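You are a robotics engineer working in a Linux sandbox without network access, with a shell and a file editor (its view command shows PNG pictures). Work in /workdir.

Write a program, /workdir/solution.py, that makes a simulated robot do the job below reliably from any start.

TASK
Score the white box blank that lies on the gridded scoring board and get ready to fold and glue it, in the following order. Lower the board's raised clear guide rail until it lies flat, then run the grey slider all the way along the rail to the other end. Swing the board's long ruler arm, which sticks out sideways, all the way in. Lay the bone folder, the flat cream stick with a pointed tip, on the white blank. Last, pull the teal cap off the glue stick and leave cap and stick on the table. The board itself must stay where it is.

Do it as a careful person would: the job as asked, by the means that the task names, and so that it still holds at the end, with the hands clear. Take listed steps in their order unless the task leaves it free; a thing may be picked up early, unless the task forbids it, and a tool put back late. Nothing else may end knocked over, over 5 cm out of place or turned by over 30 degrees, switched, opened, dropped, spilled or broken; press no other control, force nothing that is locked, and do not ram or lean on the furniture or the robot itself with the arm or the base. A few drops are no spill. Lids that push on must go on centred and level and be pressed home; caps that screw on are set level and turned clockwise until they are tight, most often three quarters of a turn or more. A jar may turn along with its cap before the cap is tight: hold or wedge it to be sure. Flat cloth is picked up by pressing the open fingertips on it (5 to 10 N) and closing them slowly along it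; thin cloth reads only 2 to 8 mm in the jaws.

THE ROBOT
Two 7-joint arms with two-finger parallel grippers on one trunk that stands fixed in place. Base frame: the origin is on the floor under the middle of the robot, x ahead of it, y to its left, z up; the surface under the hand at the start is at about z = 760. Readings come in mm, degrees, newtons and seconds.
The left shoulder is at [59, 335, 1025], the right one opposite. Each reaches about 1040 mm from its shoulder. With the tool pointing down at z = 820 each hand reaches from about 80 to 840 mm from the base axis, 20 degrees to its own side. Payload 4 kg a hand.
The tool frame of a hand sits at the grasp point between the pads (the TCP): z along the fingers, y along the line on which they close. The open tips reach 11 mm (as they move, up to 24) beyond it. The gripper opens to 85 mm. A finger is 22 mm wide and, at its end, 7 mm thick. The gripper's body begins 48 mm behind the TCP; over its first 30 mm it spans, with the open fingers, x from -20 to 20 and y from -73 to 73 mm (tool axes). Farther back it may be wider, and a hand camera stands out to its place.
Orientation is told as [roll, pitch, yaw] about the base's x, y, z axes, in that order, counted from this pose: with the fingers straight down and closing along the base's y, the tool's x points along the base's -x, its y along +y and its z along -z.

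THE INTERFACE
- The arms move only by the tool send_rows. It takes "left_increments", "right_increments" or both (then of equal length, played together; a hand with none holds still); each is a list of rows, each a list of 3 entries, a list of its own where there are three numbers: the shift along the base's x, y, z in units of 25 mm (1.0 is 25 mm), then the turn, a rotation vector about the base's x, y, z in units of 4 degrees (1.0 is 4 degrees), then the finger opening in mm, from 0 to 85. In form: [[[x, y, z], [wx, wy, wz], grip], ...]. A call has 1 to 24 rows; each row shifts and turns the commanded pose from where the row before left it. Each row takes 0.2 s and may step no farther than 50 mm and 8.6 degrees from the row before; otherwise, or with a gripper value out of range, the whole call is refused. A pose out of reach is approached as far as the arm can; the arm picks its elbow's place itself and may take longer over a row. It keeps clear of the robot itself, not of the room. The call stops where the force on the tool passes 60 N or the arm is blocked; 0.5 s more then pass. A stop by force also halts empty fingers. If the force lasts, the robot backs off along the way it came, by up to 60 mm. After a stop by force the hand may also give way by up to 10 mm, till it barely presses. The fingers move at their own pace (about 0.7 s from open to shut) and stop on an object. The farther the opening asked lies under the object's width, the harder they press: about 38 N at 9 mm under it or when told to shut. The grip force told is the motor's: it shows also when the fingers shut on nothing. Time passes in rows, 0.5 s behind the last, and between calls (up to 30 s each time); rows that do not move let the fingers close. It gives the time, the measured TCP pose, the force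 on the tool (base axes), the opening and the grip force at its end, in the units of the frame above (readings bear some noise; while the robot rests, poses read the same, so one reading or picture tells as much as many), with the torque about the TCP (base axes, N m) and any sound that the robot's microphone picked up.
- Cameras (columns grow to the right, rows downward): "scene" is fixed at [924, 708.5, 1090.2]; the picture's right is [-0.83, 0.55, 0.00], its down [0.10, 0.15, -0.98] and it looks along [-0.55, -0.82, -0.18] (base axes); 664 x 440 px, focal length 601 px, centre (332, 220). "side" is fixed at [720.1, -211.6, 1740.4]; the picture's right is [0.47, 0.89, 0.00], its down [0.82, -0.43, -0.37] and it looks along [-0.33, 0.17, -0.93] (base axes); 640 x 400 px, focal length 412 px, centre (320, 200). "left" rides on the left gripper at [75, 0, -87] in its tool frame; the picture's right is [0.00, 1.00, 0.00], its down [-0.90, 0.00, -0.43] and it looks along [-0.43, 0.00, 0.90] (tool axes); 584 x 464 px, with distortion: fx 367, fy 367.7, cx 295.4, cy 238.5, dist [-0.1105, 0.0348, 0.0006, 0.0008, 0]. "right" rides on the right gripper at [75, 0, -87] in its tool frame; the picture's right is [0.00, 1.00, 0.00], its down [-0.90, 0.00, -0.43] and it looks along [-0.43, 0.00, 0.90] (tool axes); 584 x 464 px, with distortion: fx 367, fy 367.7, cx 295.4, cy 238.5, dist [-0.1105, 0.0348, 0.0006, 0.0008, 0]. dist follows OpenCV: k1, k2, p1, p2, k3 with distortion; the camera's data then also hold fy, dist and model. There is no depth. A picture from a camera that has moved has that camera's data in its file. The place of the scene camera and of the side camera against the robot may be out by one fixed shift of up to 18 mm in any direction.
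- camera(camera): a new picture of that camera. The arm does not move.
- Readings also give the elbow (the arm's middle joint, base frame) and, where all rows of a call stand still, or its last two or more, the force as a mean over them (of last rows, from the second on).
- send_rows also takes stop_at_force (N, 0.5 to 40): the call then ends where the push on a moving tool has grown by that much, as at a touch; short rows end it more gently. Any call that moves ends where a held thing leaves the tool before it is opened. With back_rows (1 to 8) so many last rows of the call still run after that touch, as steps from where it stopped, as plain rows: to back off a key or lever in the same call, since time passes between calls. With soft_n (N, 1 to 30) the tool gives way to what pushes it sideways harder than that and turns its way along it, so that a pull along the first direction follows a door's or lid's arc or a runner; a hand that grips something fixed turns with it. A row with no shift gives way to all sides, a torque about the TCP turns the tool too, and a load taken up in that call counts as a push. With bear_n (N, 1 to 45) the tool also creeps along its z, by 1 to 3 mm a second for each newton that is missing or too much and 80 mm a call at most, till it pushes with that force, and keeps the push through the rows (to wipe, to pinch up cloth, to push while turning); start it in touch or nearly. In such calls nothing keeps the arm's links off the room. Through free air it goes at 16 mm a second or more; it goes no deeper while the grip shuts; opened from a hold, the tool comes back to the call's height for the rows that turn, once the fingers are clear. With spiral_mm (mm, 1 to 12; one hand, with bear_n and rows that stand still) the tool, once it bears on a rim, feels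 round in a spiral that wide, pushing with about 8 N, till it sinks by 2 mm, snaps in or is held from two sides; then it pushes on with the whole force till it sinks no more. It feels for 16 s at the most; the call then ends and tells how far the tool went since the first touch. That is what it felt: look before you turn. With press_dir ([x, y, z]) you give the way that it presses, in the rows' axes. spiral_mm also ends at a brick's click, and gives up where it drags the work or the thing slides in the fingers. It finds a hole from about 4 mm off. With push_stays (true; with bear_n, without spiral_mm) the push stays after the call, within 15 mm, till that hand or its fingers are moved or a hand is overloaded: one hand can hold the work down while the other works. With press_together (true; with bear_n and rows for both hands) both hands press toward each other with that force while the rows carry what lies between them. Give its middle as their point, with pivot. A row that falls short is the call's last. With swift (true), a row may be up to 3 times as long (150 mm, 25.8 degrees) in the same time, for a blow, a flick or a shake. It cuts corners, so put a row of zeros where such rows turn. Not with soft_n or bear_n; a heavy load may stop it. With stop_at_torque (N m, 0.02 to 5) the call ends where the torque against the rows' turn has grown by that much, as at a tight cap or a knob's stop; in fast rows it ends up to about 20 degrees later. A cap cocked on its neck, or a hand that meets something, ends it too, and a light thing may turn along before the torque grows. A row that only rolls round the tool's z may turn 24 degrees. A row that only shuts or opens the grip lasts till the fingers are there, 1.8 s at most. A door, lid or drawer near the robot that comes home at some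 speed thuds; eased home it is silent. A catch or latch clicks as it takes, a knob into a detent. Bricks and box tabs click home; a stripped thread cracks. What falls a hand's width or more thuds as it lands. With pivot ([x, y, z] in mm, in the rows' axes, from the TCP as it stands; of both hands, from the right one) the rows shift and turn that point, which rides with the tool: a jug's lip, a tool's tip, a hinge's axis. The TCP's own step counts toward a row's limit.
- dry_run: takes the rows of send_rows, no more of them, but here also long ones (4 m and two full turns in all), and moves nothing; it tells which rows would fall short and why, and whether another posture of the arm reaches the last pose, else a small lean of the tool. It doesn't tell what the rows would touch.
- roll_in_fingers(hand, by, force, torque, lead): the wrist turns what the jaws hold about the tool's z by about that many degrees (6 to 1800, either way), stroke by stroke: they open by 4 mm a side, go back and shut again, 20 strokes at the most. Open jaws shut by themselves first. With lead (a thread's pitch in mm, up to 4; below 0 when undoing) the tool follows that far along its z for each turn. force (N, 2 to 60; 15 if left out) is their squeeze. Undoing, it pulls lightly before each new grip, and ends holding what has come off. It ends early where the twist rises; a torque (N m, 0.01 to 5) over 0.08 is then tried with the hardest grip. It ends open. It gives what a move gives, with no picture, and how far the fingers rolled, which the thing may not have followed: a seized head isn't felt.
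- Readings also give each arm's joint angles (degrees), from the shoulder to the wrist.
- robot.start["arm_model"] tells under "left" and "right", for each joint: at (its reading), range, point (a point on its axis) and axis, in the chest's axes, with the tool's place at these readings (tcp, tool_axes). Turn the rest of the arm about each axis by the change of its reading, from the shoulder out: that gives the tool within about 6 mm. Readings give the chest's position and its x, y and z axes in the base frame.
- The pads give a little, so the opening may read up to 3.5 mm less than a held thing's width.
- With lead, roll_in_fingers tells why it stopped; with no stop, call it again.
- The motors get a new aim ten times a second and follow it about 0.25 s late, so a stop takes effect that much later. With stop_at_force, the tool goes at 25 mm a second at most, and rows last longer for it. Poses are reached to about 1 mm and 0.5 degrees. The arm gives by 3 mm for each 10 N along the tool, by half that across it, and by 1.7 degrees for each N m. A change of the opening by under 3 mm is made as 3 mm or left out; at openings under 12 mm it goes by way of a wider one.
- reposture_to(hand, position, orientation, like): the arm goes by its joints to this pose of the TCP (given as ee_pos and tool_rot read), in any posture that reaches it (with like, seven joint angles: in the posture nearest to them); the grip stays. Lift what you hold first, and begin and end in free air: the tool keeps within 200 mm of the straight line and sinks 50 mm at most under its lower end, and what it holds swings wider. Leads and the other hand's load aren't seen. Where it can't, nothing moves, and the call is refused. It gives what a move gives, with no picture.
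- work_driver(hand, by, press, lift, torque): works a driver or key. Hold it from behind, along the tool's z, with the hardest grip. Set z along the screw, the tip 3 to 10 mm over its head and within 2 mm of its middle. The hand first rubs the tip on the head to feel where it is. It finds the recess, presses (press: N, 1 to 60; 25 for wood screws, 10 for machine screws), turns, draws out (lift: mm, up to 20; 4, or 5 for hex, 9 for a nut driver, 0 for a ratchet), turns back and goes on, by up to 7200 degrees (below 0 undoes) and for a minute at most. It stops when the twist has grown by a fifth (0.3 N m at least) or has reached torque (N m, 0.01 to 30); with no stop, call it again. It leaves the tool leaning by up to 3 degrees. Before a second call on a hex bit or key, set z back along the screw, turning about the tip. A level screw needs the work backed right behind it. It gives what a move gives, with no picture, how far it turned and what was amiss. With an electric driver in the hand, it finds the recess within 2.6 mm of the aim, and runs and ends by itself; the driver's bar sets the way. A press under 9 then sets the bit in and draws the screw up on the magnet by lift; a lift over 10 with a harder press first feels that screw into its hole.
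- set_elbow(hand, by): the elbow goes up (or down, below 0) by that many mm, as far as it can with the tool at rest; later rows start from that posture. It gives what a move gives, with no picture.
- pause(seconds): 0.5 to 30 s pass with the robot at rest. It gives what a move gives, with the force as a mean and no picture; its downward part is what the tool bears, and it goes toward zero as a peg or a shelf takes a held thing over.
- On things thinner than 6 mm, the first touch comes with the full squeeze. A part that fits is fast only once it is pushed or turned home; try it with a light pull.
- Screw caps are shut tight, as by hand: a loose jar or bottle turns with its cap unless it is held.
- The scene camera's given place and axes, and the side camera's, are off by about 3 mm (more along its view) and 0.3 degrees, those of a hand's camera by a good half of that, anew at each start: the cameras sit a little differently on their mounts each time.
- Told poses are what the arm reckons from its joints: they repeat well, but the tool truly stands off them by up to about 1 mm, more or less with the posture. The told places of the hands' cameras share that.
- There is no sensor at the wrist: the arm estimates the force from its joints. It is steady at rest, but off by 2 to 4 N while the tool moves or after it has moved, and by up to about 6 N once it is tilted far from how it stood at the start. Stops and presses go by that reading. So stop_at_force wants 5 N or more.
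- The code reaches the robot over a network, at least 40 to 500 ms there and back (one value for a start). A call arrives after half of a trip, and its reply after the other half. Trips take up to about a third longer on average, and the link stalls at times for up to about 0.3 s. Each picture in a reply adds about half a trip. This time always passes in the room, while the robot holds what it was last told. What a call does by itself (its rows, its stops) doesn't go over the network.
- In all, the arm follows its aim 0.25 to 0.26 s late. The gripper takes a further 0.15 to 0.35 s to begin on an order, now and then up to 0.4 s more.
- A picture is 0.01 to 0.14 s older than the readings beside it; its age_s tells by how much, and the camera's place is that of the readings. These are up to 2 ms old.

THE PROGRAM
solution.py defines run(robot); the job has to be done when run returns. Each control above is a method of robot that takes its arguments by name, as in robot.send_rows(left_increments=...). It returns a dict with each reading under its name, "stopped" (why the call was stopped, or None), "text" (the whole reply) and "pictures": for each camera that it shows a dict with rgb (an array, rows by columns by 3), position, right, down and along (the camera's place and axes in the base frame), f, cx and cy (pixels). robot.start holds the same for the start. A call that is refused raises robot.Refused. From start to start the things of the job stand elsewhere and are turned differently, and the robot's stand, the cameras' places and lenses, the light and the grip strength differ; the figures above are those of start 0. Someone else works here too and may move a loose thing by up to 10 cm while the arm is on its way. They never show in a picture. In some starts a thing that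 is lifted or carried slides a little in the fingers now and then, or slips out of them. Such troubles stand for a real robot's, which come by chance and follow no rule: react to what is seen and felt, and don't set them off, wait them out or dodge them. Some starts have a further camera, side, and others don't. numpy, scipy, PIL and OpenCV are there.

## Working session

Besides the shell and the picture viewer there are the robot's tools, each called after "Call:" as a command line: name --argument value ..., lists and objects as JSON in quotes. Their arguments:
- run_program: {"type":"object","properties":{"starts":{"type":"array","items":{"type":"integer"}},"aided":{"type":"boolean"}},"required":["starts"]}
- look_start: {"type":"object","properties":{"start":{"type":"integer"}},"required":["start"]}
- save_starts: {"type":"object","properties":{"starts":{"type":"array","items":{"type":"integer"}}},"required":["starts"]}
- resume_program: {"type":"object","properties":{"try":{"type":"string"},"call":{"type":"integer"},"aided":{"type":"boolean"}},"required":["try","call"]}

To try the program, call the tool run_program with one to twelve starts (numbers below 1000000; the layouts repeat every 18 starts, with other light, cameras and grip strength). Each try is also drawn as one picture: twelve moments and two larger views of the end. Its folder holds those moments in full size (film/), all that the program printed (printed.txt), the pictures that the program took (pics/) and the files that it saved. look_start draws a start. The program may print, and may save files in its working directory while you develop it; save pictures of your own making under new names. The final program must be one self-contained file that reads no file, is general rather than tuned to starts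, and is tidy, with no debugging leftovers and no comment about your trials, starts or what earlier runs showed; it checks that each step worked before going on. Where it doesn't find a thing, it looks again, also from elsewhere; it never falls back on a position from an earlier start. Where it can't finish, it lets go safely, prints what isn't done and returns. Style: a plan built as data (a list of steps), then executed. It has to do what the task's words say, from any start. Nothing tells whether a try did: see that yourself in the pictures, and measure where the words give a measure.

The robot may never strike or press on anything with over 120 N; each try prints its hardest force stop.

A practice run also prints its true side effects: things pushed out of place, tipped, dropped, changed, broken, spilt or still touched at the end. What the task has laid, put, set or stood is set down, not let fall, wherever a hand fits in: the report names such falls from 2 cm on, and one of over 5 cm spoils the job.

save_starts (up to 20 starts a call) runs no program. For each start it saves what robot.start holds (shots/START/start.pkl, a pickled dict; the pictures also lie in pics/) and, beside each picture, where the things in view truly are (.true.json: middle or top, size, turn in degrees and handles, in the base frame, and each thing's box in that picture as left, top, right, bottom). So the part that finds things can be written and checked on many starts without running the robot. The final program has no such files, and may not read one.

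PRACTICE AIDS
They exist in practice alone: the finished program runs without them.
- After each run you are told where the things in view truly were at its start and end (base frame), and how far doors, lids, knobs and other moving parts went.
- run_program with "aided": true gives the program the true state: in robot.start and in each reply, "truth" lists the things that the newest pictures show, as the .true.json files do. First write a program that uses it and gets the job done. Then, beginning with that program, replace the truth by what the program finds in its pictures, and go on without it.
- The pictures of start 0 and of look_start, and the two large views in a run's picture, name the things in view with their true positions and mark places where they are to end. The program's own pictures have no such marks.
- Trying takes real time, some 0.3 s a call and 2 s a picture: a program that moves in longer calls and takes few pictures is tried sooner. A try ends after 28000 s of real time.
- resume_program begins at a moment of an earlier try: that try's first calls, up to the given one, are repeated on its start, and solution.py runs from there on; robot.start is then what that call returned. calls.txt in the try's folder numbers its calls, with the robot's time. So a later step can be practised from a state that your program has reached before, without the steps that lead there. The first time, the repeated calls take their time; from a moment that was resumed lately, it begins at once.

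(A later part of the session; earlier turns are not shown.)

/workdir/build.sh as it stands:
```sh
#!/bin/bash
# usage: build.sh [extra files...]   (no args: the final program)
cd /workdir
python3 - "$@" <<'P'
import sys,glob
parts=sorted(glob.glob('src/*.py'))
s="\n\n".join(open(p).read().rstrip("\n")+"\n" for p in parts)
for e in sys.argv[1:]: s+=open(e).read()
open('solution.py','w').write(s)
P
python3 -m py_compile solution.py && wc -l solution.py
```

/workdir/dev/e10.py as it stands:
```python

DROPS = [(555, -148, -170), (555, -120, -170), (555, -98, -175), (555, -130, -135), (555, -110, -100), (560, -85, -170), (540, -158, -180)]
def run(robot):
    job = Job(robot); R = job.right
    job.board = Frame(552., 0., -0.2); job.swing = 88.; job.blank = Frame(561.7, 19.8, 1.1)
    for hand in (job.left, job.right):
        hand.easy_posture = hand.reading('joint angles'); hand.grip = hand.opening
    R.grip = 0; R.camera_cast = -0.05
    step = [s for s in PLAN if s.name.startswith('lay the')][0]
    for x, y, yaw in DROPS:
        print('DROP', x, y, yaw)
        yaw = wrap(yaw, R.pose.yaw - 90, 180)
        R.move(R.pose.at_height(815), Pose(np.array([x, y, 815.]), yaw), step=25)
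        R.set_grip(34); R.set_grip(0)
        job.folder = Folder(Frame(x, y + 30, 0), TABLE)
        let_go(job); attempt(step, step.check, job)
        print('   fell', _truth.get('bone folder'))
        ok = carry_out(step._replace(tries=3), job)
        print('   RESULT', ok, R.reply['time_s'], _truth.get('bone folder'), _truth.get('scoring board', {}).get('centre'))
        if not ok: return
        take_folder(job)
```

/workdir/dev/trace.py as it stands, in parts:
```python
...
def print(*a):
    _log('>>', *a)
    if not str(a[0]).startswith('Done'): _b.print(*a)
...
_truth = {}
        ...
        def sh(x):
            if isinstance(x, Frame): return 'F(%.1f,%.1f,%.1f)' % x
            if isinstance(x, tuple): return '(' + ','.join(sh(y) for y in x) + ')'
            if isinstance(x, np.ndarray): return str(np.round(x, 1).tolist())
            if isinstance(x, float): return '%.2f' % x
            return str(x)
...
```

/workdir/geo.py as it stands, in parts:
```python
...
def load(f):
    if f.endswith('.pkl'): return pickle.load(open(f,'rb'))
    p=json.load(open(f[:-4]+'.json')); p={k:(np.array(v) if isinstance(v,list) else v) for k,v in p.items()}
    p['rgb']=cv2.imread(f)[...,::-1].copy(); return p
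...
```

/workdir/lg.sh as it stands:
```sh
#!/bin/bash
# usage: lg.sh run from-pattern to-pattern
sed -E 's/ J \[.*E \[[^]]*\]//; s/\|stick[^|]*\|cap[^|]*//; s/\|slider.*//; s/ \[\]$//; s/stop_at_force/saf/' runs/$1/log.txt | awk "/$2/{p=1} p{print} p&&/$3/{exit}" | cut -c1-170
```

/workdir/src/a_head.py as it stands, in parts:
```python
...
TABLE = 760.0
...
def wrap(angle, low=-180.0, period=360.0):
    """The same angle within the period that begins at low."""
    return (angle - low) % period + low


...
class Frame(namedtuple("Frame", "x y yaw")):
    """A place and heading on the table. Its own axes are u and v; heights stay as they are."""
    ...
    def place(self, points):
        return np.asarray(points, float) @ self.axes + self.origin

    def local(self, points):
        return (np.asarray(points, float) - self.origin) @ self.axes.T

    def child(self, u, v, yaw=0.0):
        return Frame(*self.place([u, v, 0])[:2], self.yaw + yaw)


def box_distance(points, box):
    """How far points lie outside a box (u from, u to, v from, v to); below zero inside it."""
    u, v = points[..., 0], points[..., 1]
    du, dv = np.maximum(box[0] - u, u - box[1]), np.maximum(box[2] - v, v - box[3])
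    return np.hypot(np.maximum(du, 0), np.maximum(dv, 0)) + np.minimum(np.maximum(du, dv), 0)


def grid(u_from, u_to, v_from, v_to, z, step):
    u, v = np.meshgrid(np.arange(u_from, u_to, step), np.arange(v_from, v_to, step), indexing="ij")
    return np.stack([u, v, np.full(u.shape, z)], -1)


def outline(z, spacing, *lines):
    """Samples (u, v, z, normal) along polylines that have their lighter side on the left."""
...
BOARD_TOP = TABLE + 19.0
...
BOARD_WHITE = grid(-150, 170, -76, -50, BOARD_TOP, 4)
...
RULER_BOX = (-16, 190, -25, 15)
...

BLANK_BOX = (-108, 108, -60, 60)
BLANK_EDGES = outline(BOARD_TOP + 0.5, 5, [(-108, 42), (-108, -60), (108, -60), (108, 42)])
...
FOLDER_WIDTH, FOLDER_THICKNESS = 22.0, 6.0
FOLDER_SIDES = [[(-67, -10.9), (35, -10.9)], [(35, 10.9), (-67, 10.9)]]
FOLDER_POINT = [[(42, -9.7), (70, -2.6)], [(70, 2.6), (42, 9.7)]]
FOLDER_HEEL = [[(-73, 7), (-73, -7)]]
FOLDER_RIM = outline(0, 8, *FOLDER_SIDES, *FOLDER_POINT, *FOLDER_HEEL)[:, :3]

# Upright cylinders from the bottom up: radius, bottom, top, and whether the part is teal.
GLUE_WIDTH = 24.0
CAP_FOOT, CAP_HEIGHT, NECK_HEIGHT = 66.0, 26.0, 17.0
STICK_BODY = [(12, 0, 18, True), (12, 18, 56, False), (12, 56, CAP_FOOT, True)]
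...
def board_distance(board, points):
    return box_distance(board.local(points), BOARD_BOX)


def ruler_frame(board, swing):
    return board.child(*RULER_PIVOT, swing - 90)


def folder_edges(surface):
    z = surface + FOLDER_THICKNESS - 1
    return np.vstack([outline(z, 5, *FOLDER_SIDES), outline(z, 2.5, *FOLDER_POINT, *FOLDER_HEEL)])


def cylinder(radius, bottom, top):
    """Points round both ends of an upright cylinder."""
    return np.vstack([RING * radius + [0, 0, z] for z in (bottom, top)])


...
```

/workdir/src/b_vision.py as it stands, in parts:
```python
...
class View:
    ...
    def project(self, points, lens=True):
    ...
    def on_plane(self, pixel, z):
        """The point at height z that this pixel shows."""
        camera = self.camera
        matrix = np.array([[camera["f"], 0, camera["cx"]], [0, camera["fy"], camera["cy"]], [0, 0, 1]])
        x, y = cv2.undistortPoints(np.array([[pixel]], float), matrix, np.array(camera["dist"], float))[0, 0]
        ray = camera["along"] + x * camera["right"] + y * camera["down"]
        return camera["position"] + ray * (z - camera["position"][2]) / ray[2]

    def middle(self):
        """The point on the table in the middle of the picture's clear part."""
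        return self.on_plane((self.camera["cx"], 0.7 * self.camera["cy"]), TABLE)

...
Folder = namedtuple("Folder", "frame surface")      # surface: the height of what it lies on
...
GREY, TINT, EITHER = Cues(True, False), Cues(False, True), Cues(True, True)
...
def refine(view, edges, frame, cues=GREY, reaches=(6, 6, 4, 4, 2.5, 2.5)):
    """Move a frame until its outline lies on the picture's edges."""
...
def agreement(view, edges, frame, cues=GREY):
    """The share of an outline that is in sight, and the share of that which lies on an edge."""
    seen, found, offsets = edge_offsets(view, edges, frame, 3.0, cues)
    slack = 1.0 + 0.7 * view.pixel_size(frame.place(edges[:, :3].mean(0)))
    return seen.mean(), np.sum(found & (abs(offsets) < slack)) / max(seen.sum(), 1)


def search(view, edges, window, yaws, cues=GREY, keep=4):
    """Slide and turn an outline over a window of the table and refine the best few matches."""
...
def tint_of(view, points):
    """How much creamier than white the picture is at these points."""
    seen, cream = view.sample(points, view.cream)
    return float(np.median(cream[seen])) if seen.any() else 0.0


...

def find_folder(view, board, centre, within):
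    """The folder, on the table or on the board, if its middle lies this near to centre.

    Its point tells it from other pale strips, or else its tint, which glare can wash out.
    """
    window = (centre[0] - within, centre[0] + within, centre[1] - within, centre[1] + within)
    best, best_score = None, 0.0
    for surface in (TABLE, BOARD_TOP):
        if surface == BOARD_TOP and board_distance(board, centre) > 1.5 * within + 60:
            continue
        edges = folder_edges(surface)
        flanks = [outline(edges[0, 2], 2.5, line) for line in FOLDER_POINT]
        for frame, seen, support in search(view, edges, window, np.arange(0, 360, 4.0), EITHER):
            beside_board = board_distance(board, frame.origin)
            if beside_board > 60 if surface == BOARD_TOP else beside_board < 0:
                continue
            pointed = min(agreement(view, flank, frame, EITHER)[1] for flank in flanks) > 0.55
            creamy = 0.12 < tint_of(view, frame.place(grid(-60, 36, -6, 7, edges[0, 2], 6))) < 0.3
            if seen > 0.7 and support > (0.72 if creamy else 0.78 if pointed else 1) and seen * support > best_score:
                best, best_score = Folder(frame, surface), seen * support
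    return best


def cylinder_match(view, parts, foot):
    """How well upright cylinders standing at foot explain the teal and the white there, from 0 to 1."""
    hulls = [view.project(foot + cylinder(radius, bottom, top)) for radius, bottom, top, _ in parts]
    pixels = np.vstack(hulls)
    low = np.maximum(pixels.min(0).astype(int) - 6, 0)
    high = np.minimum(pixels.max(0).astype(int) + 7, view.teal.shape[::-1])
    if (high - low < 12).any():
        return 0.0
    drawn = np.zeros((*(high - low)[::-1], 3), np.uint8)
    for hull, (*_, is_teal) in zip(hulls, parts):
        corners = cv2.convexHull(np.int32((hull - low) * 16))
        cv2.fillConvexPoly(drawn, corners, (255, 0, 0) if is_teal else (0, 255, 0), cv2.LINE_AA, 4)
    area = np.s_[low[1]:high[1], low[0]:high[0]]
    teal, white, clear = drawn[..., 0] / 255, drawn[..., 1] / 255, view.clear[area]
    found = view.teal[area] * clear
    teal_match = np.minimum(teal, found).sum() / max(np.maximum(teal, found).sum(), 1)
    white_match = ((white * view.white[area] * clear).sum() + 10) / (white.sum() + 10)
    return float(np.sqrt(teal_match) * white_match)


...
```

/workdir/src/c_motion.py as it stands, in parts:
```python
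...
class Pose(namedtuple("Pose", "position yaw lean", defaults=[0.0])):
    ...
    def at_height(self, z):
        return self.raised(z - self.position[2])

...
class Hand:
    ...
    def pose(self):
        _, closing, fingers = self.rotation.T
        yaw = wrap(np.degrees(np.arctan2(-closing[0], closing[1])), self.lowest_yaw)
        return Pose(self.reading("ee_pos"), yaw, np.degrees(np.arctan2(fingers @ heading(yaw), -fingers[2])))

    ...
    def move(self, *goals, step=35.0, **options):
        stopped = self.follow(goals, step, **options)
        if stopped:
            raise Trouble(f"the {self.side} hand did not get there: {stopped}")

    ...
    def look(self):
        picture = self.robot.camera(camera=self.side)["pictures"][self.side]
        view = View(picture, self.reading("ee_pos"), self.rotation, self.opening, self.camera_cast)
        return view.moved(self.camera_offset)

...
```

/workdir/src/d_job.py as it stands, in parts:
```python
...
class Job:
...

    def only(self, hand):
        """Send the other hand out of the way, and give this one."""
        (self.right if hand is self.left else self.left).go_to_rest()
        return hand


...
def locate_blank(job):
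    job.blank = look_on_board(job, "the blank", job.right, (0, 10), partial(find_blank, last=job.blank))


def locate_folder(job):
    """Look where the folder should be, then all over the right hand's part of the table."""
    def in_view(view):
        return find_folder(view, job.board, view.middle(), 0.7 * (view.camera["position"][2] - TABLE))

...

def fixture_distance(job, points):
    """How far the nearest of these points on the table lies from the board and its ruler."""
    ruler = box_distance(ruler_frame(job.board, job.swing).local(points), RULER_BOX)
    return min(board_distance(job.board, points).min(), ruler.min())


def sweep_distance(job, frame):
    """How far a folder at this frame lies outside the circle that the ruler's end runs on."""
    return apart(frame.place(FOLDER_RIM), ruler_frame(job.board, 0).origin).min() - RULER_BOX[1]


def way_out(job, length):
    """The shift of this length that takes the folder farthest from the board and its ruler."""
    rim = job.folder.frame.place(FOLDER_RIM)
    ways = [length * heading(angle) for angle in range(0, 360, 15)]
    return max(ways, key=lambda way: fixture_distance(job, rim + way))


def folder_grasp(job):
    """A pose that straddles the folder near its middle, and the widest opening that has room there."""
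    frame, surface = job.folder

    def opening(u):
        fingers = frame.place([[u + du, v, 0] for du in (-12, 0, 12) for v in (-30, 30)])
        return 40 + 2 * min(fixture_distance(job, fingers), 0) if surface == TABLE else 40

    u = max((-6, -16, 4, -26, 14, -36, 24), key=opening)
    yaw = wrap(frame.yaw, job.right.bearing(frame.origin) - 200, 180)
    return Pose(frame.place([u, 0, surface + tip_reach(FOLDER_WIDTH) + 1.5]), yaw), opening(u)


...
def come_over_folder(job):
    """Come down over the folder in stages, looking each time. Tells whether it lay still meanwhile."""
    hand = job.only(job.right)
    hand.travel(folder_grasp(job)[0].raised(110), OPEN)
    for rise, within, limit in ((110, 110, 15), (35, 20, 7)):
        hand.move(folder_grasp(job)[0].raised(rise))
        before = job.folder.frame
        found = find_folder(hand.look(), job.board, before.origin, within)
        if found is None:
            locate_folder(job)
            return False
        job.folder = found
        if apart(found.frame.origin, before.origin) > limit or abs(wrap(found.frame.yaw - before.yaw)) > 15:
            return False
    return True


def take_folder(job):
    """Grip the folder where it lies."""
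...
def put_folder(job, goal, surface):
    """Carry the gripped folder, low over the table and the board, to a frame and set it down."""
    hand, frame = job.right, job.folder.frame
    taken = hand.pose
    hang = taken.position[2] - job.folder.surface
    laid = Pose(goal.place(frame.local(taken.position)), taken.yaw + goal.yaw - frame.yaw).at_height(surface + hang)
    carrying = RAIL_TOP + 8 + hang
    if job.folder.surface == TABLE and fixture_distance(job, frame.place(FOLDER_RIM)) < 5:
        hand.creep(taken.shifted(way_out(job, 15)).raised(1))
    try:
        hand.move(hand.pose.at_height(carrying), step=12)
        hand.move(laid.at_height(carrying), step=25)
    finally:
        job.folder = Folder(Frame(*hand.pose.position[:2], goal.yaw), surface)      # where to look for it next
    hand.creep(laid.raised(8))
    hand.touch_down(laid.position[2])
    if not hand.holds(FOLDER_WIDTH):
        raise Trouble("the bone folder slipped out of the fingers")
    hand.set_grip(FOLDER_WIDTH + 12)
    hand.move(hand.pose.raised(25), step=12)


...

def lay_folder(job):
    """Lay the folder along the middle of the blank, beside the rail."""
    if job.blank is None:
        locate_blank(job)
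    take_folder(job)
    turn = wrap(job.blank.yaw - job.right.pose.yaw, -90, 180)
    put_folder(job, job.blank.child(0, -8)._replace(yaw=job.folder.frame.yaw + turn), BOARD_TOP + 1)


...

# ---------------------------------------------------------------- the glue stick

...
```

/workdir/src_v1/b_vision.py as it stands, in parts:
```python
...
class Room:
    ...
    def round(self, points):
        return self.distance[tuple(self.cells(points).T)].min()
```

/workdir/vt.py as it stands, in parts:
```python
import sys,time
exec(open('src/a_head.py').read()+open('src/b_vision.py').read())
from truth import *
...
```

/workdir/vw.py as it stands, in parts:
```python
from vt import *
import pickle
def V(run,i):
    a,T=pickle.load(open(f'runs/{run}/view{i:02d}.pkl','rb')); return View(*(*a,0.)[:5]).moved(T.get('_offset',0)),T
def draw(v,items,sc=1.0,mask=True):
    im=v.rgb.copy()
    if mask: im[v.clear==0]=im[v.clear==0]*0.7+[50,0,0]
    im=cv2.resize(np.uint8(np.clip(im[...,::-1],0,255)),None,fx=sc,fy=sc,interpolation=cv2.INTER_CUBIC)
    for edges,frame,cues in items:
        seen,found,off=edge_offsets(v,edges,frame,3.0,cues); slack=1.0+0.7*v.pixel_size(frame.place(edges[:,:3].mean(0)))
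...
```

View /workdir/v/a.png

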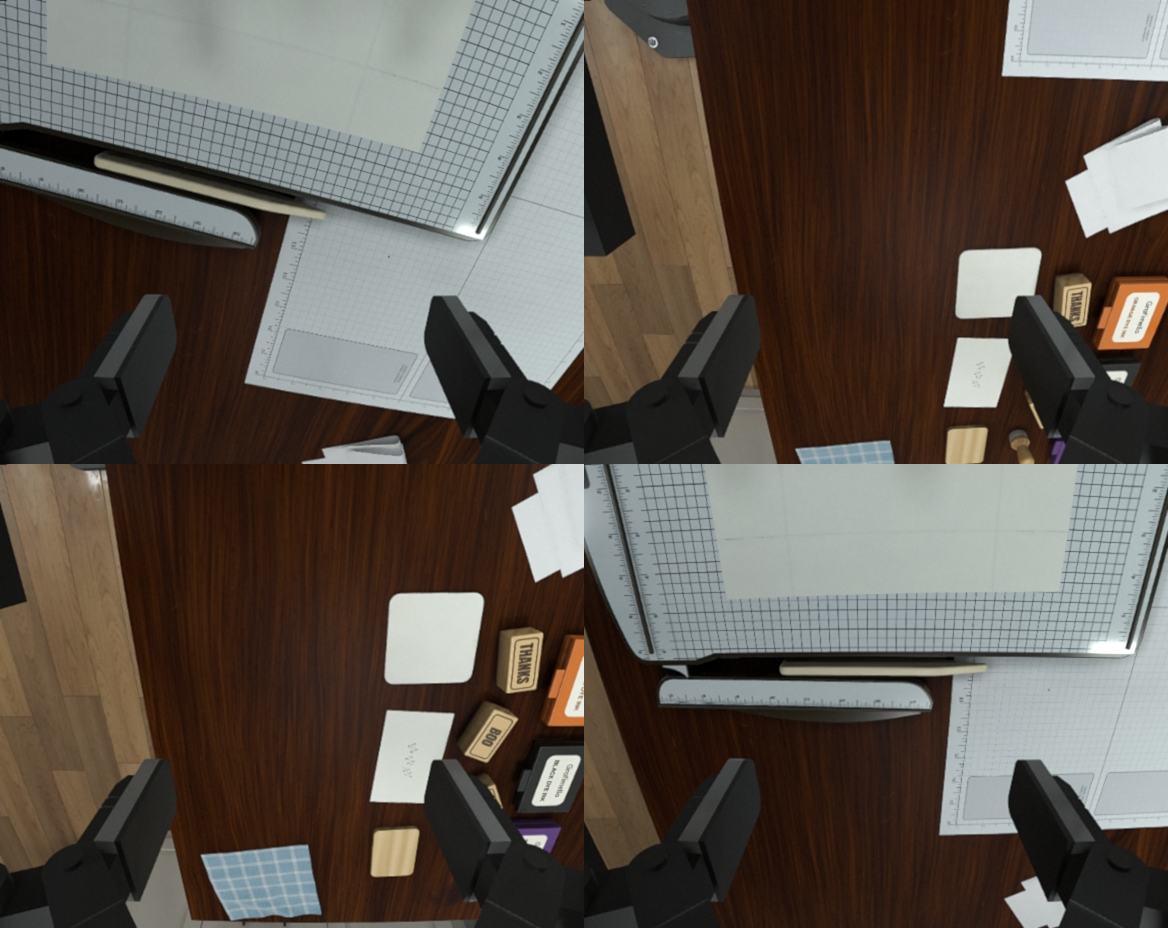

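```bash
cd /workdir && python3 - <<'P'
p='src/d_job.py'; s=open(p).read()
s=s.replace('''    """Carry the gripped folder, low over the table and the board, to a frame and set it down."""''','''    """Carry the gripped folder, low over the table and the board, to a frame and set it down.

    It passes crosswise over the slot between the ruler and the board, where it would jam if it fell.
    """''')
s=s.replace('''        hand.move(laid.at_height(carrying), step=25)
''','''        lifted, arrived = hand.pose, laid.at_height(carrying)
        yaw = taken.yaw if surface == TABLE else np.clip(taken.yaw, job.board.yaw - 125, job.board.yaw - 55)
        hand.move(lifted._replace(yaw=yaw), arrived._replace(yaw=yaw), arrived, step=25)
''')
open(p,'w').write(s)
p='dev/e10.py'; s=open(p).read()
import re
s=re.sub(r"DROPS = .*","DROPS = [(555, -190, -90), (555, -150, -125), (555, -132, -60), (540, -125, -90), (555, -108, -100), (600, -120, -120), (600, -92, -80), (560, -70, -55), (560, 12, -90), (500, -170, -55)]",s)
s=s.replace("yaw = wrap(yaw, R.pose.yaw - 90, 180)\n        ","")
s=s.replace("print('   fell', _truth.get('bone folder'))","sh = lambda: [_truth.get('bone folder', {}).get(k) for k in ('centre', 'yaw', 'tilt')]; print('   fell', sh())").replace("_truth.get('bone folder'), _truth","sh(), _truth")
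open(p,'w').write(s)
P
./build.sh dev/trace.py dev/e10.py
```

```text
1351 solution.py
```

Call:
resume_program --try "021_start118" --call 78 --aided true

```text
start 118: the program ran to its end; ended at 444 s after 176 calls; force stops 0; side effects: none; picture: runs/025_start118/film.png
truly, at the start (base frame, mm): clear guide rail middle [552.0, 115.0, 813.0], turned to 91.0 degrees (shut 0.0, open 92.0); scoring slider middle [708.0, 120.0, 823.0], slid to 0.0 (shut 0.0, open 305.0); swing-out ruler middle [404.0, -195.0, 773.0], turned to 0.0 degrees (shut 88.0, open 0.0); bone folder middle [501.0, -399.0, 763.0], turned 73.0 degrees; white box blank middle [560.0, 20.0, 779.0], its own corners [[451.0, 78.0, 779.0], [453.0, -42.0, 779.0], [669.0, -38.0, 779.0], [667.0, 83.0, 779.0]], 100% lying open; glue stick middle [485.0, 280.0, 801.0], turned -90.0 degrees; glue stick cap middle [485.0, 280.0, 839.0], turned -90.0 degrees; scoring board middle [550.0, 0.0, 774.0], turned -90.0 degrees; scoring button middle [708.0, 128.0, 822.0], slid to -0.0 (shut 0.0, open 2.0)
truly, at the end (base frame, mm): clear guide rail middle [552.0, 87.0, 783.0], turned to -0.0 degrees (shut 0.0, open 92.0); scoring slider middle [403.0, 78.0, 787.0], slid to 304.9 (shut 0.0, open 305.0); swing-out ruler middle [492.0, -112.0, 773.0], turned to 88.0 degrees (shut 88.0, open 0.0); bone folder middle [561.0, 30.0, 782.0], turned 175.0 degrees; white box blank middle [567.0, 45.0, 779.0], its own corners [[455.0, 97.0, 779.0], [464.0, -23.0, 779.0], [680.0, -6.0, 779.0], [670.0, 114.0, 779.0]], 100% lying open; glue stick middle [485.0, 280.0, 801.0], turned -90.0 degrees; scoring board middle [550.0, 0.0, 774.0], turned -90.0 degrees; scoring button middle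 [403.0, 78.0, 795.0], slid to -0.0 (shut 0.0, open 2.0); glue stick cap middle [485.0, 280.0, 839.0], turned -90.0 degrees; grid sheet middle [748.0, -49.0, 760.0], its own corners [[608.0, 167.0, 760.0], [608.0, -265.0, 760.0], [888.0, -265.0, 760.0], [888.0, 167.0, 760.0]], 100% lying open; orange box blank middle [715.0, 335.0, 760.0], its own corners [[610.0, 401.0, 761.0], [604.0, 280.0, 761.0], [820.0, 269.0, 761.0], [826.0, 390.0, 761.0]], 100% lying open; scored card base middle [710.0, 495.0, 760.0], its own corners [[600.0, 561.0, 761.0], [605.0, 421.0, 761.0], [820.0, 429.0, 761.0], [815.0, 569.0, 761.0]], 100% lying open
truly, parts that move: clear guide rail turns from 0 (shut) to 92 (open) degrees: 91 at the start, -0 to 91 on the way, -0 at the end; scoring slider slides from 0 (shut) to 305 (open) mm: 0 at the start, 0 to 304.9 on the way, 304.9 at the end; swing-out ruler turns from 88 (shut) to 0 (open) degrees: 0 at the start, 0 to 88 on the way, 88 at the end; scoring button slides from 0 (shut) to 2 (open) mm: -0 at the start, -0 to -0 on the way, -0 at the end
DROP 555 -190 -90
   fell [[555.0, -185.0, 774.0], 90.0, 9]
   RESULT True 221.3 [[564.0, 11.0, 782.0], 1.0, 0] [550.0, 0.0, 774.0]
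DROP 555 -150 -125
   fell [[553.0, -157.0, 776.0], -127.0, 13]
lay the bone folder on the blank: the bone folder slipped out of the fingers
   RESULT True 328.7 [[558.0, 23.0, 782.0], 166.0, 0] [550.0, 0.0, 774.0]
DROP 555 -132 -60
   fell [[552.0, -131.0, 781.0], 122.0, 16]
lay the bone folder on the blank: the bone folder slipped out of the fingers
lay the bone folder on the blank: the fingers missed the bone folder
lay the bone folder on the blank: the fingers missed the bone folder
   RESULT False 443.8 [[561.0, 30.0, 782.0], 175.0, 0] [550.0, 0.0, 774.0]
```

```bash
cd /workdir && ./lg.sh 025_start118 "DROP 555 -150" "RESULT" | sed 's/right //; s/stopped in row.*hand)//' | cut -c1-130 | head -64
```

```text
>> DROP 555 -150 -125
  [244.3] n=20  -> [553.8, -151.5, 814.9] yaw -125.1 lean -0.2 op 22.1 F [-0.8, 0.3, 1.1] 
  [245.6] n=1  -> [553.8, -151.3, 815.0] yaw -125.1 lean -0.1 op 33.6 F [-0.8, 0.4, 1.3] 
  [247.0] n=1  -> [554.2, -151.2, 814.9] yaw -125.1 lean -0.2 op 0.0 F [-0.8, 0.2, 1.5] 
  [249.4] n=8  -> [554.1, -151.0, 909.9] yaw -125.0 lean -0.2 op 0.0 F [0.7, -0.4, 0.2] 
  [251.3] n=6  -> [551.0, 5.2, 954.6] yaw -90.6 lean 0.2 op 85.1 F [-0.6, -0.3, 0.8] 
  view09 |folder [553, -157, 776] -127.0 tilt 13 |board [550, 0, 774] -90.0 
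     find_board -> F(551.3,-0.1,-0.1) (0.2s)
     find_blank -> F(561.8,20.8,1.1) (0.2s)
  [253.9] n=6  -> [555.5, -130.3, 930.7] yaw -89.6 lean 0.2 op 85.1 F [-0.6, -0.9, 2.3] 
  view10 |folder [553, -157, 776] -127.0 tilt 13 |board [550, 0, 774] -90.0 
     find_folder -> (F(556.6,-159.9,229.3),760.00) (1.3s)
>>    fell [[553.0, -157.0, 776.0], -127.0, 13]
  [257.5] n=7  -> [547.6, -170.7, 895.1] yaw -131.0 lean 0.0 op 85.1 F [-1.0, 0.2, 1.9] 
  [258.4] n=1  -> [547.7, -170.6, 895.6] yaw -130.9 lean 0.0 op 85.1 F [-1.1, 0.2, 1.8] 
  view11 |folder [553, -157, 776] -127.0 tilt 13 |board [550, 0, 774] -90.0 
     find_folder -> (F(559.3,-151.4,232.8),779.00) (0.7s)
  [260.5] n=2  -> [562.6, -146.1, 839.3] yaw -126.8 lean -0.3 op 85.1 F [1.4, -1.2, 1.5] 
  view12 |folder [553, -157, 776] -127.0 tilt 13 |board [550, 0, 774] -90.0 
     find_folder -> (F(564.8,-144.3,232.3),779.00) (0.5s)
  [262.5] n=3  -> [562.3, -146.0, 910.6] yaw -126.8 lean -0.4 op 85.1 F [-0.1, -0.2, 0.2] 
  [263.6] n=2  -> [568.5, -140.2, 914.2] yaw -127.4 lean 0.2 op 85.1 F [-0.7, -0.1, 0.8] 
  [264.5] n=1  -> [569.1, -138.2, 914.4] yaw -127.9 lean 0.2 op 85.1 F [0.0, -0.8, 1.1] 
  view13 |folder [553, -157, 776] -127.0 tilt 13 |board [550, 0, 774] -90.0 
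     find_folder -> (F(561.9,-147.7,232.4),779.00) (0.8s)
  [267.0] n=3  -> [564.7, -143.6, 839.6] yaw -127.9 lean -0.1 op 85.1 F [-0.3, -0.6, 1.4] 
  view14 |folder [553, -157, 776] -127.0 tilt 13 |board [550, 0, 774] -90.0 
     find_folder -> (F(565.0,-143.8,232.4),779.00) (0.5s)
  [269.2] n=1  -> [564.8, -143.5, 840.1] yaw -127.9 lean -0.2 op 40.0 F [-0.3, -0.6, 1.4] 
  [270.1] n=1  -> [568.7, -139.5, 829.2] yaw -127.4 lean 0.2 op 40.0 F [0.0, -0.1, 0.7] 
  [271.5] n=4 {'saf': 9} -> [568.6, -138.9, 810.6] yaw -127.4 lean -0.2 op 40.0 F [0.2, -0.1, 1.4] 
  [274.2] n=11 {'saf': 5} -> [569.2, -138.9, 802.2] yaw -127.4 lean -0.3 op 40.5 F [1.2, 0.4, 2.6] : TOUCH
  [275.1] n=1  -> [569.1, -138.8, 804.4] yaw -127.4 lean -0.3 op 40.0 F [1.4, 0.6, 1.3] 
  [276.6] n=1  -> [569.2, -138.8, 804.6] yaw -127.4 lean -0.3 op 22.3 F [1.3, 0.6, 1.3] 
  [277.6] n=2  -> [569.1, -139.0, 816.1] yaw -127.4 lean -0.3 op 22.3 F [0.5, 0.7, 0.7] 
  [281.5] n=16  -> [568.5, 13.4, 817.2] yaw -179.0 lean 0.2 op 22.1 F [0.2, -0.3, 0.4] 
  [282.4] n=1 {'saf': 9} -> [568.6, 12.7, 815.5] yaw -179.0 lean 0.2 op 22.1 F [-0.6, -0.4, 2.9] 
  [284.3] n=12 {'saf': 5} -> [568.2, 12.4, 809.2] yaw -178.9 lean -0.1 op 0.0 F [-0.4, -0.1, 1.0] : the held thing left the tool
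  [286.0] n=8 {'saf': 5} -> [568.6, 12.9, 809.2] yaw -178.9 lean -0.2 op 0.0 F [-0.6, -0.4, 1.2] : TOUCH
>> lay the bone folder on the blank: the bone folder slipped out of the fingers
  [288.5] n=9  -> [568.4, 12.2, 910.3] yaw -178.9 lean -0.2 op 0.0 F [0.4, -0.6, 0.4] 
  [291.9] n=14  -> [551.7, 5.9, 954.1] yaw -90.0 lean -0.0 op 84.9 F [0.3, 0.6, 0.4] 
  view15 |folder [544, 2, 782] -179.0 |board [550, 0, 774] -90.0 
     find_board -> F(551.0,-0.4,-0.2) (0.2s)
     find_blank -> F(560.5,30.4,-13.9) (0.2s)
  [293.6] n=2  -> [568.3, 2.9, 930.3] yaw -90.1 lean 0.3 op 84.9 F [-0.1, 0.1, 1.7] 
  view16 |folder [544, 2, 782] -179.0 |board [550, 0, 774] -90.0 
     find_folder -> (F(546.4,2.4,180.6),779.00) (1.0s)
  [298.4] n=14  -> [552.1, 3.2, 914.4] yaw 0.7 lean -0.1 op 84.9 F [-0.3, 0.4, 1.6] 
  [299.3] n=1  -> [553.1, 2.2, 914.4] yaw 0.6 lean -0.1 op 84.9 F [-0.3, 0.8, 1.7] 
  view17 |folder [544, 2, 782] -179.0 |board [550, 0, 774] -90.0 
     find_folder -> (F(545.4,3.9,180.5),779.00) (0.6s)
  [301.5] n=3  -> [550.7, 4.4, 839.6] yaw 0.6 lean -0.1 op 84.9 F [0.0, 0.5, 0.6] 
  view18 |folder [544, 2, 782] -179.0 |board [550, 0, 774] -90.0 
     find_folder -> (F(545.6,3.9,180.5),779.00) (0.4s)
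  [303.9] n=1  -> [550.8, 4.1, 840.0] yaw 0.6 lean -0.1 op 40.0 F [-0.2, 0.4, 0.8] 
  [304.8] n=1  -> [552.5, 3.8, 829.4] yaw 0.2 lean -0.0 op 40.0 F [0.5, -0.8, 2.2] 
  [306.4] n=4 {'saf': 9} -> [550.6, 4.5, 810.3] yaw 0.8 lean 0.1 op 40.0 F [1.0, -0.7, 1.1] 
  [309.0] n=11 {'saf': 5} -> [551.8, 4.7, 802.1] yaw 0.8 lean 0.2 op 40.0 F [0.7, -1.1, 1.8] : TOUCH
  [309.8] n=1  -> [550.9, 4.0, 803.8] yaw 0.8 lean 0.2 op 40.0 F [0.5, -0.6, 0.4] 
  [311.3] n=1  -> [551.0, 4.1, 803.9] yaw 0.8 lean 0.2 op 22.1 F [0.5, -0.6, 0.4] 
  [312.4] n=2  -> [551.4, 4.2, 816.4] yaw 0.8 lean 0.2 op 22.1 F [0.1, 0.1, -0.5] 
  [316.3] n=16  -> [563.5, 21.3, 815.8] yaw -14.1 lean -0.0 op 22.1 F [0.3, -0.4, 1.8] 
  [317.1] n=1 {'saf': 9} -> [563.3, 21.8, 812.0] yaw -14.1 lean -0.4 op 22.1 F [-0.1, -0.6, 1.3] 
```

```bash
cd /workdir && python3 - <<'P'
p='src/a_head.py'; s=open(p).read()
s=s.replace('''FOLDER_RIM = outline(0, 8, *FOLDER_SIDES, *FOLDER_POINT, *FOLDER_HEEL)[:, :3]
''','''FOLDER_RIM = outline(0, 8, *FOLDER_SIDES, *FOLDER_POINT, *FOLDER_HEEL)[:, :3]
FOLDER_FACE = grid(-60, 36, -6, 7, 0, 6)
# It lies flat on the table or on the board, or its lower end rests on the table and it leans on the board.
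FOLDER_RESTS = [(TABLE, 0.0), (BOARD_TOP, 0.0)] + [(TABLE, way * slope) for slope in (0.14, 0.2, 0.26) for way in (1, -1)]
''')
old=s[s.index('def folder_edges'):s.index('def cylinder(')]
new='''def on_folder(points, surface, slope):
    """Points or outline samples of the folder, put at the height of its upper face."""
    points = np.array(points, float)
    points[..., 2] = surface + FOLDER_THICKNESS - 1 + 73 * abs(slope) + slope * points[..., 0]
    return points


'''
s=s.replace(old,new)
s=s.replace('''FOLDER_RIM = outline(0, 8,''','''FOLDER_FLANKS = [outline(0, 2.5, line) for line in FOLDER_POINT]
FOLDER_EDGES = np.vstack([outline(0, 5, *FOLDER_SIDES), *FOLDER_FLANKS, outline(0, 2.5, *FOLDER_HEEL)])
FOLDER_RIM = outline(0, 8,''')
open(p,'w').write(s)

p='src/b_vision.py'; s=open(p).read()
old=s[s.index('def find_folder('):s.index('def cylinder_match')]
new='''def may_rest(outside, frame, surface, slope):
    """Whether a folder could rest that way; outside tells how far points lie from the board and its ruler."""
    low, _, middle, *upper = outside(frame.place([[u, 0, 0] for u in np.linspace(-70, 70, 5)]))[::-1 if slope < 0 else 1]
    if slope:
        return low > 0 and middle > -20 and min(upper) < 10
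    return middle < 15 if surface == BOARD_TOP else middle > 0


def fit_folder(view, frame, surface, slope):
    """The folder fitted near a frame, and a score that is zero for other pale strips.

    Its tint tells it from those, or its point does where glare washes the tint out.
    """
    frame, seen, support = refine(view, on_folder(FOLDER_EDGES, surface, slope), frame, EITHER)
    creamy = 0.12 < tint_of(view, frame.place(on_folder(FOLDER_FACE, surface, slope))) < 0.3
    pointed = all(agreement(view, on_folder(flank, surface, slope), frame, EITHER)[1] > 0.55 for flank in FOLDER_FLANKS)
    credible = seen > 0.7 and (creamy and support > 0.72 or pointed and support > 0.78)
    return credible * (seen * support - 0.03 * bool(slope)), Folder(frame, surface)


def find_folder(view, outside, centre, within):
    """The folder, if its middle lies this near to centre."""
    window = (centre[0] - within, centre[0] + within, centre[1] - within, centre[1] + within)
    fits = []
    for level in (TABLE, BOARD_TOP) if outside(centre) < 1.5 * within + 60 else (TABLE,):
        for rough, _, _ in search(view, on_folder(FOLDER_EDGES, level, 0), window, np.arange(0, 360, 4.0), EITHER):
            pixel = view.project(rough.place(on_folder([0, 0, 0], level, 0)))
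            for rest in FOLDER_RESTS:
                frame = Frame(*view.on_plane(pixel, on_folder([0, 0, 0], *rest)[2])[:2], rough.yaw)
                if may_rest(outside, frame, *rest):
                    fits.append(fit_folder(view, frame, *rest))
    score, folder = max(fits, key=lambda fit: fit[0], default=(0, None))
    return folder if score > 0 else None


'''
s=s.replace(old,new); open(p,'w').write(s)

p='src/d_job.py'; s=open(p).read()
s=s.replace('''    def only(self, hand):''','''    def outside(self, points):
        """How far points on the table lie from the board and its ruler."""
        ruler = box_distance(ruler_frame(self.board, self.swing).local(points), RULER_BOX)
        return np.minimum(board_distance(self.board, points), ruler)

    def only(self, hand):''')
old=s[s.index('def fixture_distance'):s.index('def sweep_distance')]
s=s.replace(old,'')
s=s.replace("fixture_distance(job, rim + way)","job.outside(rim + way).min()").replace("min(fixture_distance(job, fingers), 0)","min(job.outside(fingers).min(), 0)").replace("fixture_distance(job, frame.place(FOLDER_RIM))","job.outside(frame.place(FOLDER_RIM)).min()")
s=s.replace("find_folder(view, job.board,","find_folder(view, job.outside,").replace("find_folder(hand.look(), job.board,","find_folder(hand.look(), job.outside,")
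s=s.replace("u = max((-6, -16, 4, -26, 14, -36, 24), key=opening)","u = max((-6, -16, 4, -26, 14, -36, 24, -46, 34), key=opening)")
s=s.replace('''        return 40 + 2 * min(job.outside(fingers).min(), 0) if surface == TABLE else 40
''','''        gap = job.outside(fingers).min()
        if surface == TABLE:
            return 40 + 2 * min(gap, 0)
        return 40 if gap < -10 else 38      # one finger should come down on the board
''')
old=s[s.index('def lay_folder'):s.index('# ---------------------------------------------------------------- the glue stick')]
new='''def lies_on_blank(job):
    """Whether the folder, as last seen, lies wholly on the part of the blank that the rail leaves free."""
    return box_distance(job.blank.local(job.folder.frame.place(FOLDER_RIM)), BLANK_BOX).max() < 0


def lay_folder(job):
    """Lay the folder along the middle of the blank, beside the rail."""
    if job.blank is None:
        locate_blank(job)
    if not lies_on_blank(job):
        take_folder(job)
        turn = wrap(job.blank.yaw - job.right.pose.yaw, -90, 180)
        put_folder(job, job.blank.child(0, -8)._replace(yaw=job.folder.frame.yaw + turn), BOARD_TOP + 1)


def folder_is_on_blank(job):
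    locate_blank(job)
    locate_folder(job)
    return lies_on_blank(job)


'''
s=s.replace(old,new)
open(p,'w').write(s)
p='src/a_head.py'; s=open(p).read()
s=s.replace("BLANK_BOX = (-108, 108, -60, 60)","BLANK_BOX = (-108, 108, -60, 30)       # the part that the rail leaves free"); open(p,'w').write(s)
P
grep -n "fixture_distance\|folder_edges" src/*; cat > t28.py <<'P'
from vw import *
import glob,time
def outside_for(T,b0):
    b=Frame(*T['scoring board']['centre'][:2],0) if 'scoring board' in T else b0
    return b
for d in sum((sorted(glob.glob(a)) for a in sys.argv[2:]),[]):
    run=d.split('/')[1]; b=Frame(550,0,0); sw=88; cast=None
    for f in sorted(glob.glob(d+'/view??.pkl')):
        i=int(f[-6:-4]); a,T=pickle.load(open(f,'rb'))
        if 'scoring board' in T: b=Frame(*T['scoring board']['centre'][:2],0)
        if 'swing-out ruler' in T: sw=T['swing-out ruler']['now']
        t=T.get('bone folder')
        if a[0]['position'][1]>150 or (sys.argv[1]=='tilt' and not (t and t['tilt'])): continue
        v,T=V(run,i)
        if len(a)==4:
            if cast is None: cast=tint_of(v,b.place(BOARD_WHITE))
            v.cream-=cast
        out=lambda p: np.minimum(board_distance(b,p),box_distance(ruler_frame(b,sw).local(p),RULER_BOX))
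        t0=time.time(); r=find_folder(v,out,v.middle(),0.7*(v.camera['position'][2]-TABLE))
        err=r and t and (np.round(r.frame.local(t['centre'])[:2],1).tolist(),round(wrap(r.frame.yaw-t['yaw']),1),r.surface)
        bad=(r is not None) if t is None else (r is None or np.hypot(*err[0])>5 or abs(err[1])>3 or (r.surface==TABLE)!=(t['centre'][2]<770 or t['tilt']>6))
        if bad or sys.argv[1]=='tilt': print(run,i,t and (t['centre'],t['tilt']),'->',err if t else r,'%.1fs'%(time.time()-t0),'BAD' if bad else '', t and np.round(agreement(v,on_folder(FOLDER_EDGES,t['centre'][2]-3,0),Frame(*t['centre'][:2],t['yaw']),EITHER),2))
P
python3 t28.py tilt 'runs/025*' 'runs/024*' | sed 's/np.float64//g' | head -30
```

```text
025_start118 1 ([555.0, -185.0, 774.0], 9) -> ([-0.4, 1.4], (-0.0), 760.0) 2.1s  [1.  0.7]
025_start118 2 ([555.0, -185.0, 774.0], 9) -> ([-0.2, 1.8], (-0.0), 760.0) 2.0s  [1.   0.17]
025_start118 3 ([555.0, -185.0, 774.0], 9) -> ([-0.2, 1.9], (0.0), 760.0) 1.7s  [1.   0.07]
025_start118 4 ([555.0, -185.0, 774.0], 9) -> ([0.6, 2.1], (0.0), 760.0) 1.6s  [1.   0.01]
025_start118 9 ([553.0, -157.0, 776.0], 13) -> ([0.4, -2.1], (-2.0), 760.0) 2.4s  [1.   0.24]
025_start118 10 ([553.0, -157.0, 776.0], 13) -> ([0.8, -1.5], (-1.1), 760.0) 1.9s  [1.   0.51]
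025_start118 11 ([553.0, -157.0, 776.0], 13) -> ([-0.0, -1.3], (-0.5), 760.0) 1.1s  [1.   0.54]
025_start118 12 ([553.0, -157.0, 776.0], 13) -> ([-0.7, -1.7], (-0.6), 760.0) 1.1s  [1.   0.17]
025_start118 13 ([553.0, -157.0, 776.0], 13) -> ([-0.6, -1.3], (-0.6), 760.0) 1.2s  [1.   0.46]
025_start118 14 ([553.0, -157.0, 776.0], 13) -> ([-0.8, -1.5], (-0.7), 760.0) 1.1s  [1.   0.29]
025_start118 23 ([552.0, -131.0, 781.0], 16) -> ([0.7, 0.6], (0.7), 760.0) 1.4s  [1.   0.27]
025_start118 24 ([552.0, -131.0, 781.0], 16) -> ([1.1, -2.7], (2.9), 760.0) 1.4s  [1.   0.43]
025_start118 25 ([552.0, -131.0, 781.0], 16) -> ([-0.4, 2.0], (-0.5), 760.0) 1.3s  [0.96 0.12]
025_start118 26 ([552.0, -131.0, 781.0], 16) -> ([1.5, 1.8], (-0.3), 760.0) 1.3s  [1.   0.11]
024_start118 12 ([560.0, -119.0, 783.0], 6) -> ([-5.3, 2.1], (2.4), 779.0) 1.6s BAD [1.   0.64]
024_start118 13 ([560.0, -119.0, 783.0], 6) -> ([-6.9, 0.6], (-5.1), 760.0) 1.4s BAD [1.   0.84]
024_start118 14 ([560.0, -119.0, 783.0], 6) -> ([1.5, 1.9], (0.3), 779.0) 1.4s  [1.   0.33]
024_start118 15 ([560.0, -119.0, 783.0], 6) -> ([3.1, 1.8], (0.4), 779.0) 1.3s  [1.   0.06]
024_start118 20 ([557.0, -92.0, 771.0], 90) -> None 1.3s BAD [1.   0.27]
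024_start118 21 ([557.0, -92.0, 771.0], 90) -> None 1.1s BAD [1.   0.19]
024_start118 22 ([557.0, -92.0, 771.0], 90) -> None 1.1s BAD [1.   0.14]
024_start118 23 ([557.0, -92.0, 771.0], 90) -> None 1.6s BAD [0. 0.]
024_start118 24 ([557.0, -92.0, 771.0], 90) -> None 1.5s BAD [0. 0.]
024_start118 25 ([557.0, -92.0, 771.0], 90) -> None 1.6s BAD [0.9  0.21]
024_start118 26 ([557.0, -92.0, 771.0], 90) -> None 1.6s BAD [1.   0.24]
024_start118 27 ([557.0, -92.0, 771.0], 90) -> None 1.7s BAD [0. 0.]
024_start118 28 ([557.0, -92.0, 771.0], 90) -> None 1.5s BAD [0. 0.]
024_start118 29 ([557.0, -92.0, 771.0], 90) -> None 0.8s BAD [0. 0.]
024_start118 30 ([557.0, -92.0, 771.0], 90) -> None 0.9s BAD [1.   0.09]
024_start118 31 ([557.0, -92.0, 771.0], 90) -> None 1.0s BAD [1.   0.19]
```

```bash
cd /workdir && ./build.sh dev/trace.py dev/e10.py; (OMP_NUM_THREADS=1 timeout 570 python3 t28.py all 'runs/021*' > v/o1.txt & OMP_NUM_THREADS=1 timeout 570 python3 t28.py all 'runs/012_start10*' 'runs/012_start11[02-6]' 'runs/023*' > v/o2.txt; wait); cat v/o1.txt v/o2.txt | sed 's/np.float64//g' | grep -v "None .* BAD \[0\.[0-6 ]" | cut -c1-170 | head -50
```

```text
1378 solution.py
021_start117 1 ([486.0, -313.0, 763.0], 0) -> None 1.6s BAD [0.79 1.  ]
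021_start118 12 ([501.0, -399.0, 763.0], 0) -> ([-8.3, 294.7], (106.0), 779.0) 1.3s BAD [0. 0.]
021_start122 1 ([537.0, -314.0, 763.0], 0) -> None 1.6s BAD [0.87 0.98]
021_start124 12 ([479.0, -362.0, 763.0], 0) -> None 1.8s BAD [0.9 1. ]
021_start124 14 ([479.0, -362.0, 763.0], 0) -> None 1.3s BAD [0.91 0.98]
021_start124 15 ([479.0, -362.0, 763.0], 0) -> None 1.3s BAD [0.9 1. ]
021_start126 12 ([518.0, -351.0, 763.0], 0) -> None 1.2s BAD [0.76 0.96]
021_start126 14 ([518.0, -351.0, 763.0], 0) -> None 1.3s BAD [0.8  0.98]
021_start127 15 ([569.0, -320.0, 763.0], 0) -> ([-75.0, 213.1], (122.9), 779.0) 1.3s BAD [0. 0.]
012_start101 10 ([510.0, -306.0, 763.0], 0) -> ([-8.3, -5.7], (0.2), 760.0) 0.7s BAD [0.89 0.  ]
012_start114 6 ([405.0, -411.0, 763.0], 0) -> None 1.2s BAD [0.81 1.  ]
012_start114 8 ([405.0, -411.0, 763.0], 0) -> None 1.3s BAD [0.79 1.  ]
012_start114 10 ([405.0, -411.0, 763.0], 0) -> None 1.4s BAD [0.81 1.  ]
012_start115 1 ([558.0, -326.0, 763.0], 0) -> None 1.6s BAD [0.84 1.  ]
012_start116 1 ([633.0, -365.0, 763.0], 0) -> ([136.2, 175.8], (-14.2), 779.0) 1.5s BAD [0.2  0.64]
023_start118 1 ([562.0, -151.0, 763.0], 0) -> ([-0.8, -7.4], (6.6), 760.0) 2.1s BAD [1.   0.84]
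```

Call:
resume_program --try "021_start118" --call 78 --aided true

```text
start 118: the program ran to its end; ended at 593 s after 256 calls; force stops 0; side effects: bone folder doesn't lie flat; picture: runs/026_start118/film.png
truly, at the start (base frame, mm): clear guide rail middle [552.0, 115.0, 813.0], turned to 91.0 degrees (shut 0.0, open 92.0); scoring slider middle [708.0, 120.0, 823.0], slid to 0.0 (shut 0.0, open 305.0); swing-out ruler middle [404.0, -195.0, 773.0], turned to 0.0 degrees (shut 88.0, open 0.0); bone folder middle [501.0, -399.0, 763.0], turned 73.0 degrees; white box blank middle [560.0, 20.0, 779.0], its own corners [[451.0, 78.0, 779.0], [453.0, -42.0, 779.0], [669.0, -38.0, 779.0], [667.0, 83.0, 779.0]], 100% lying open; glue stick middle [485.0, 280.0, 801.0], turned -90.0 degrees; glue stick cap middle [485.0, 280.0, 839.0], turned -90.0 degrees; scoring board middle [550.0, 0.0, 774.0], turned -90.0 degrees; scoring button middle [708.0, 128.0, 822.0], slid to -0.0 (shut 0.0, open 2.0)
truly, at the end (base frame, mm): clear guide rail middle [552.0, 88.0, 783.0], turned to -0.0 degrees (shut 0.0, open 92.0); scoring slider middle [404.0, 78.0, 787.0], slid to 304.9 (shut 0.0, open 305.0); swing-out ruler middle [493.0, -112.0, 773.0], turned to 88.0 degrees (shut 88.0, open 0.0); bone folder middle [610.0, -120.0, 775.0], turned 56.0 degrees; white box blank middle [563.0, 21.0, 779.0], its own corners [[456.0, 83.0, 779.0], [454.0, -38.0, 779.0], [670.0, -41.0, 779.0], [672.0, 80.0, 779.0]], 100% lying open; glue stick middle [485.0, 280.0, 801.0], turned -90.0 degrees; scoring board middle [550.0, 0.0, 774.0], turned -90.0 degrees; grid sheet middle [748.0, -49.0, 760.0], its own corners [[608.0, 167.0, 760.0],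 [608.0, -265.0, 760.0], [888.0, -265.0, 760.0], [888.0, 167.0, 760.0]], 100% lying open; glue stick cap middle [485.0, 280.0, 839.0], turned -90.0 degrees; folded paper slip middle [767.0, -351.0, 769.0], its own corners [[724.0, -331.0, 762.0], [759.0, -398.0, 762.0], [761.0, -397.0, 763.0], [726.0, -331.0, 763.0]], 52% lying open; folded scrap paper middle [764.0, -362.0, 763.0], its own corners [[704.0, -339.0, 760.0], [756.0, -425.0, 760.0], [756.0, -424.0, 761.0], [705.0, -339.0, 761.0]], 51% lying open; scoring button middle [404.0, 78.0, 795.0], slid to -0.0 (shut 0.0, open 2.0); paper offcut middle [755.0, -371.0, 760.0], its own corners [[691.0, -366.0, 760.0], [729.0, -430.0, 760.0], [819.0, -376.0, 760.0], [781.0, -312.0, 760.0]], 100% lying open; scored card base middle [710.0, 495.0, 760.0], its own corners [[600.0, 561.0, 761.0], [605.0, 421.0, 761.0], [820.0, 429.0, 761.0], [815.0, 569.0, 761.0]], 100% lying open; pulpboard coaster middle [635.0, -490.0, 761.0], turned -88.0 degrees; orange box blank middle [715.0, 335.0, 760.0], its own corners [[610.0, 401.0, 761.0], [604.0, 280.0, 761.0], [820.0, 269.0, 761.0], [826.0, 390.0, 761.0]], 100% lying open
truly, parts that move: clear guide rail turns from 0 (shut) to 92 (open) degrees: 91 at the start, -0 to 91 on the way, -0 at the end; scoring slider slides from 0 (shut) to 305 (open) mm: 0 at the start, 0 to 304.9 on the way, 304.9 at the end; swing-out ruler turns from 88 (shut) to 0 (open) degrees: 0 at the start, 0 to 88 on the way, 88 at the end; scoring button slides from 0 (shut) to 2 (open) mm: -0 at the start, -0 to -0 on the way, -0 at the end
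DROP 555 -190 -90
   fell [[555.0, -184.0, 774.0], 90.0, 9]
   RESULT True 223.3 [[564.0, 12.0, 782.0], 1.0, 0] [550.0, 0.0, 774.0]
DROP 555 -150 -125
   fell [[555.0, -158.0, 776.0], -128.0, 12]
   RESULT True 295.7 [[564.0, 10.0, 782.0], 180.0, 0] [550.0, 0.0, 774.0]
DROP 555 -132 -60
   fell [[552.0, -135.0, 781.0], 123.0, 15]
   RESULT True 364.2 [[555.0, 13.0, 782.0], -179.0, 0] [550.0, 0.0, 774.0]
DROP 540 -125 -90
   fell [[543.0, -122.0, 784.0], 89.0, 17]
   RESULT True 432.4 [[565.0, 13.0, 782.0], 0.0, 0] [550.0, 0.0, 774.0]
DROP 555 -108 -100
   fell [[554.0, -114.0, 784.0], -99.0, 1]
   RESULT True 499.4 [[563.0, 12.0, 782.0], 179.0, 0] [550.0, 0.0, 774.0]
DROP 600 -120 -120
   fell [[608.0, -120.0, 775.0], 56.0, 11]
lay the bone folder on the blank: the right hand did not get there: stopped in row 4 (right hand): the force on the tool changed by as much as was asked; the commanded pose now lies on the row's line, as far along as the tool got
lay the bone folder on the blank: the right hand did not get there: stopped in row 4 (right hand): the force on the tool changed by as much as was asked; the commanded pose now lies on the row's line, as far along as the tool got
lay the bone folder on the blank: the right hand did not get there: stopped in row 4 (right hand): the force on the tool changed by as much as was asked; the commanded pose now lies on the row's line, as far along as the tool got
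   RESULT False 593.0 [[610.0, -120.0, 775.0], 56.0, 11] [550.0, 0.0, 774.0]
```

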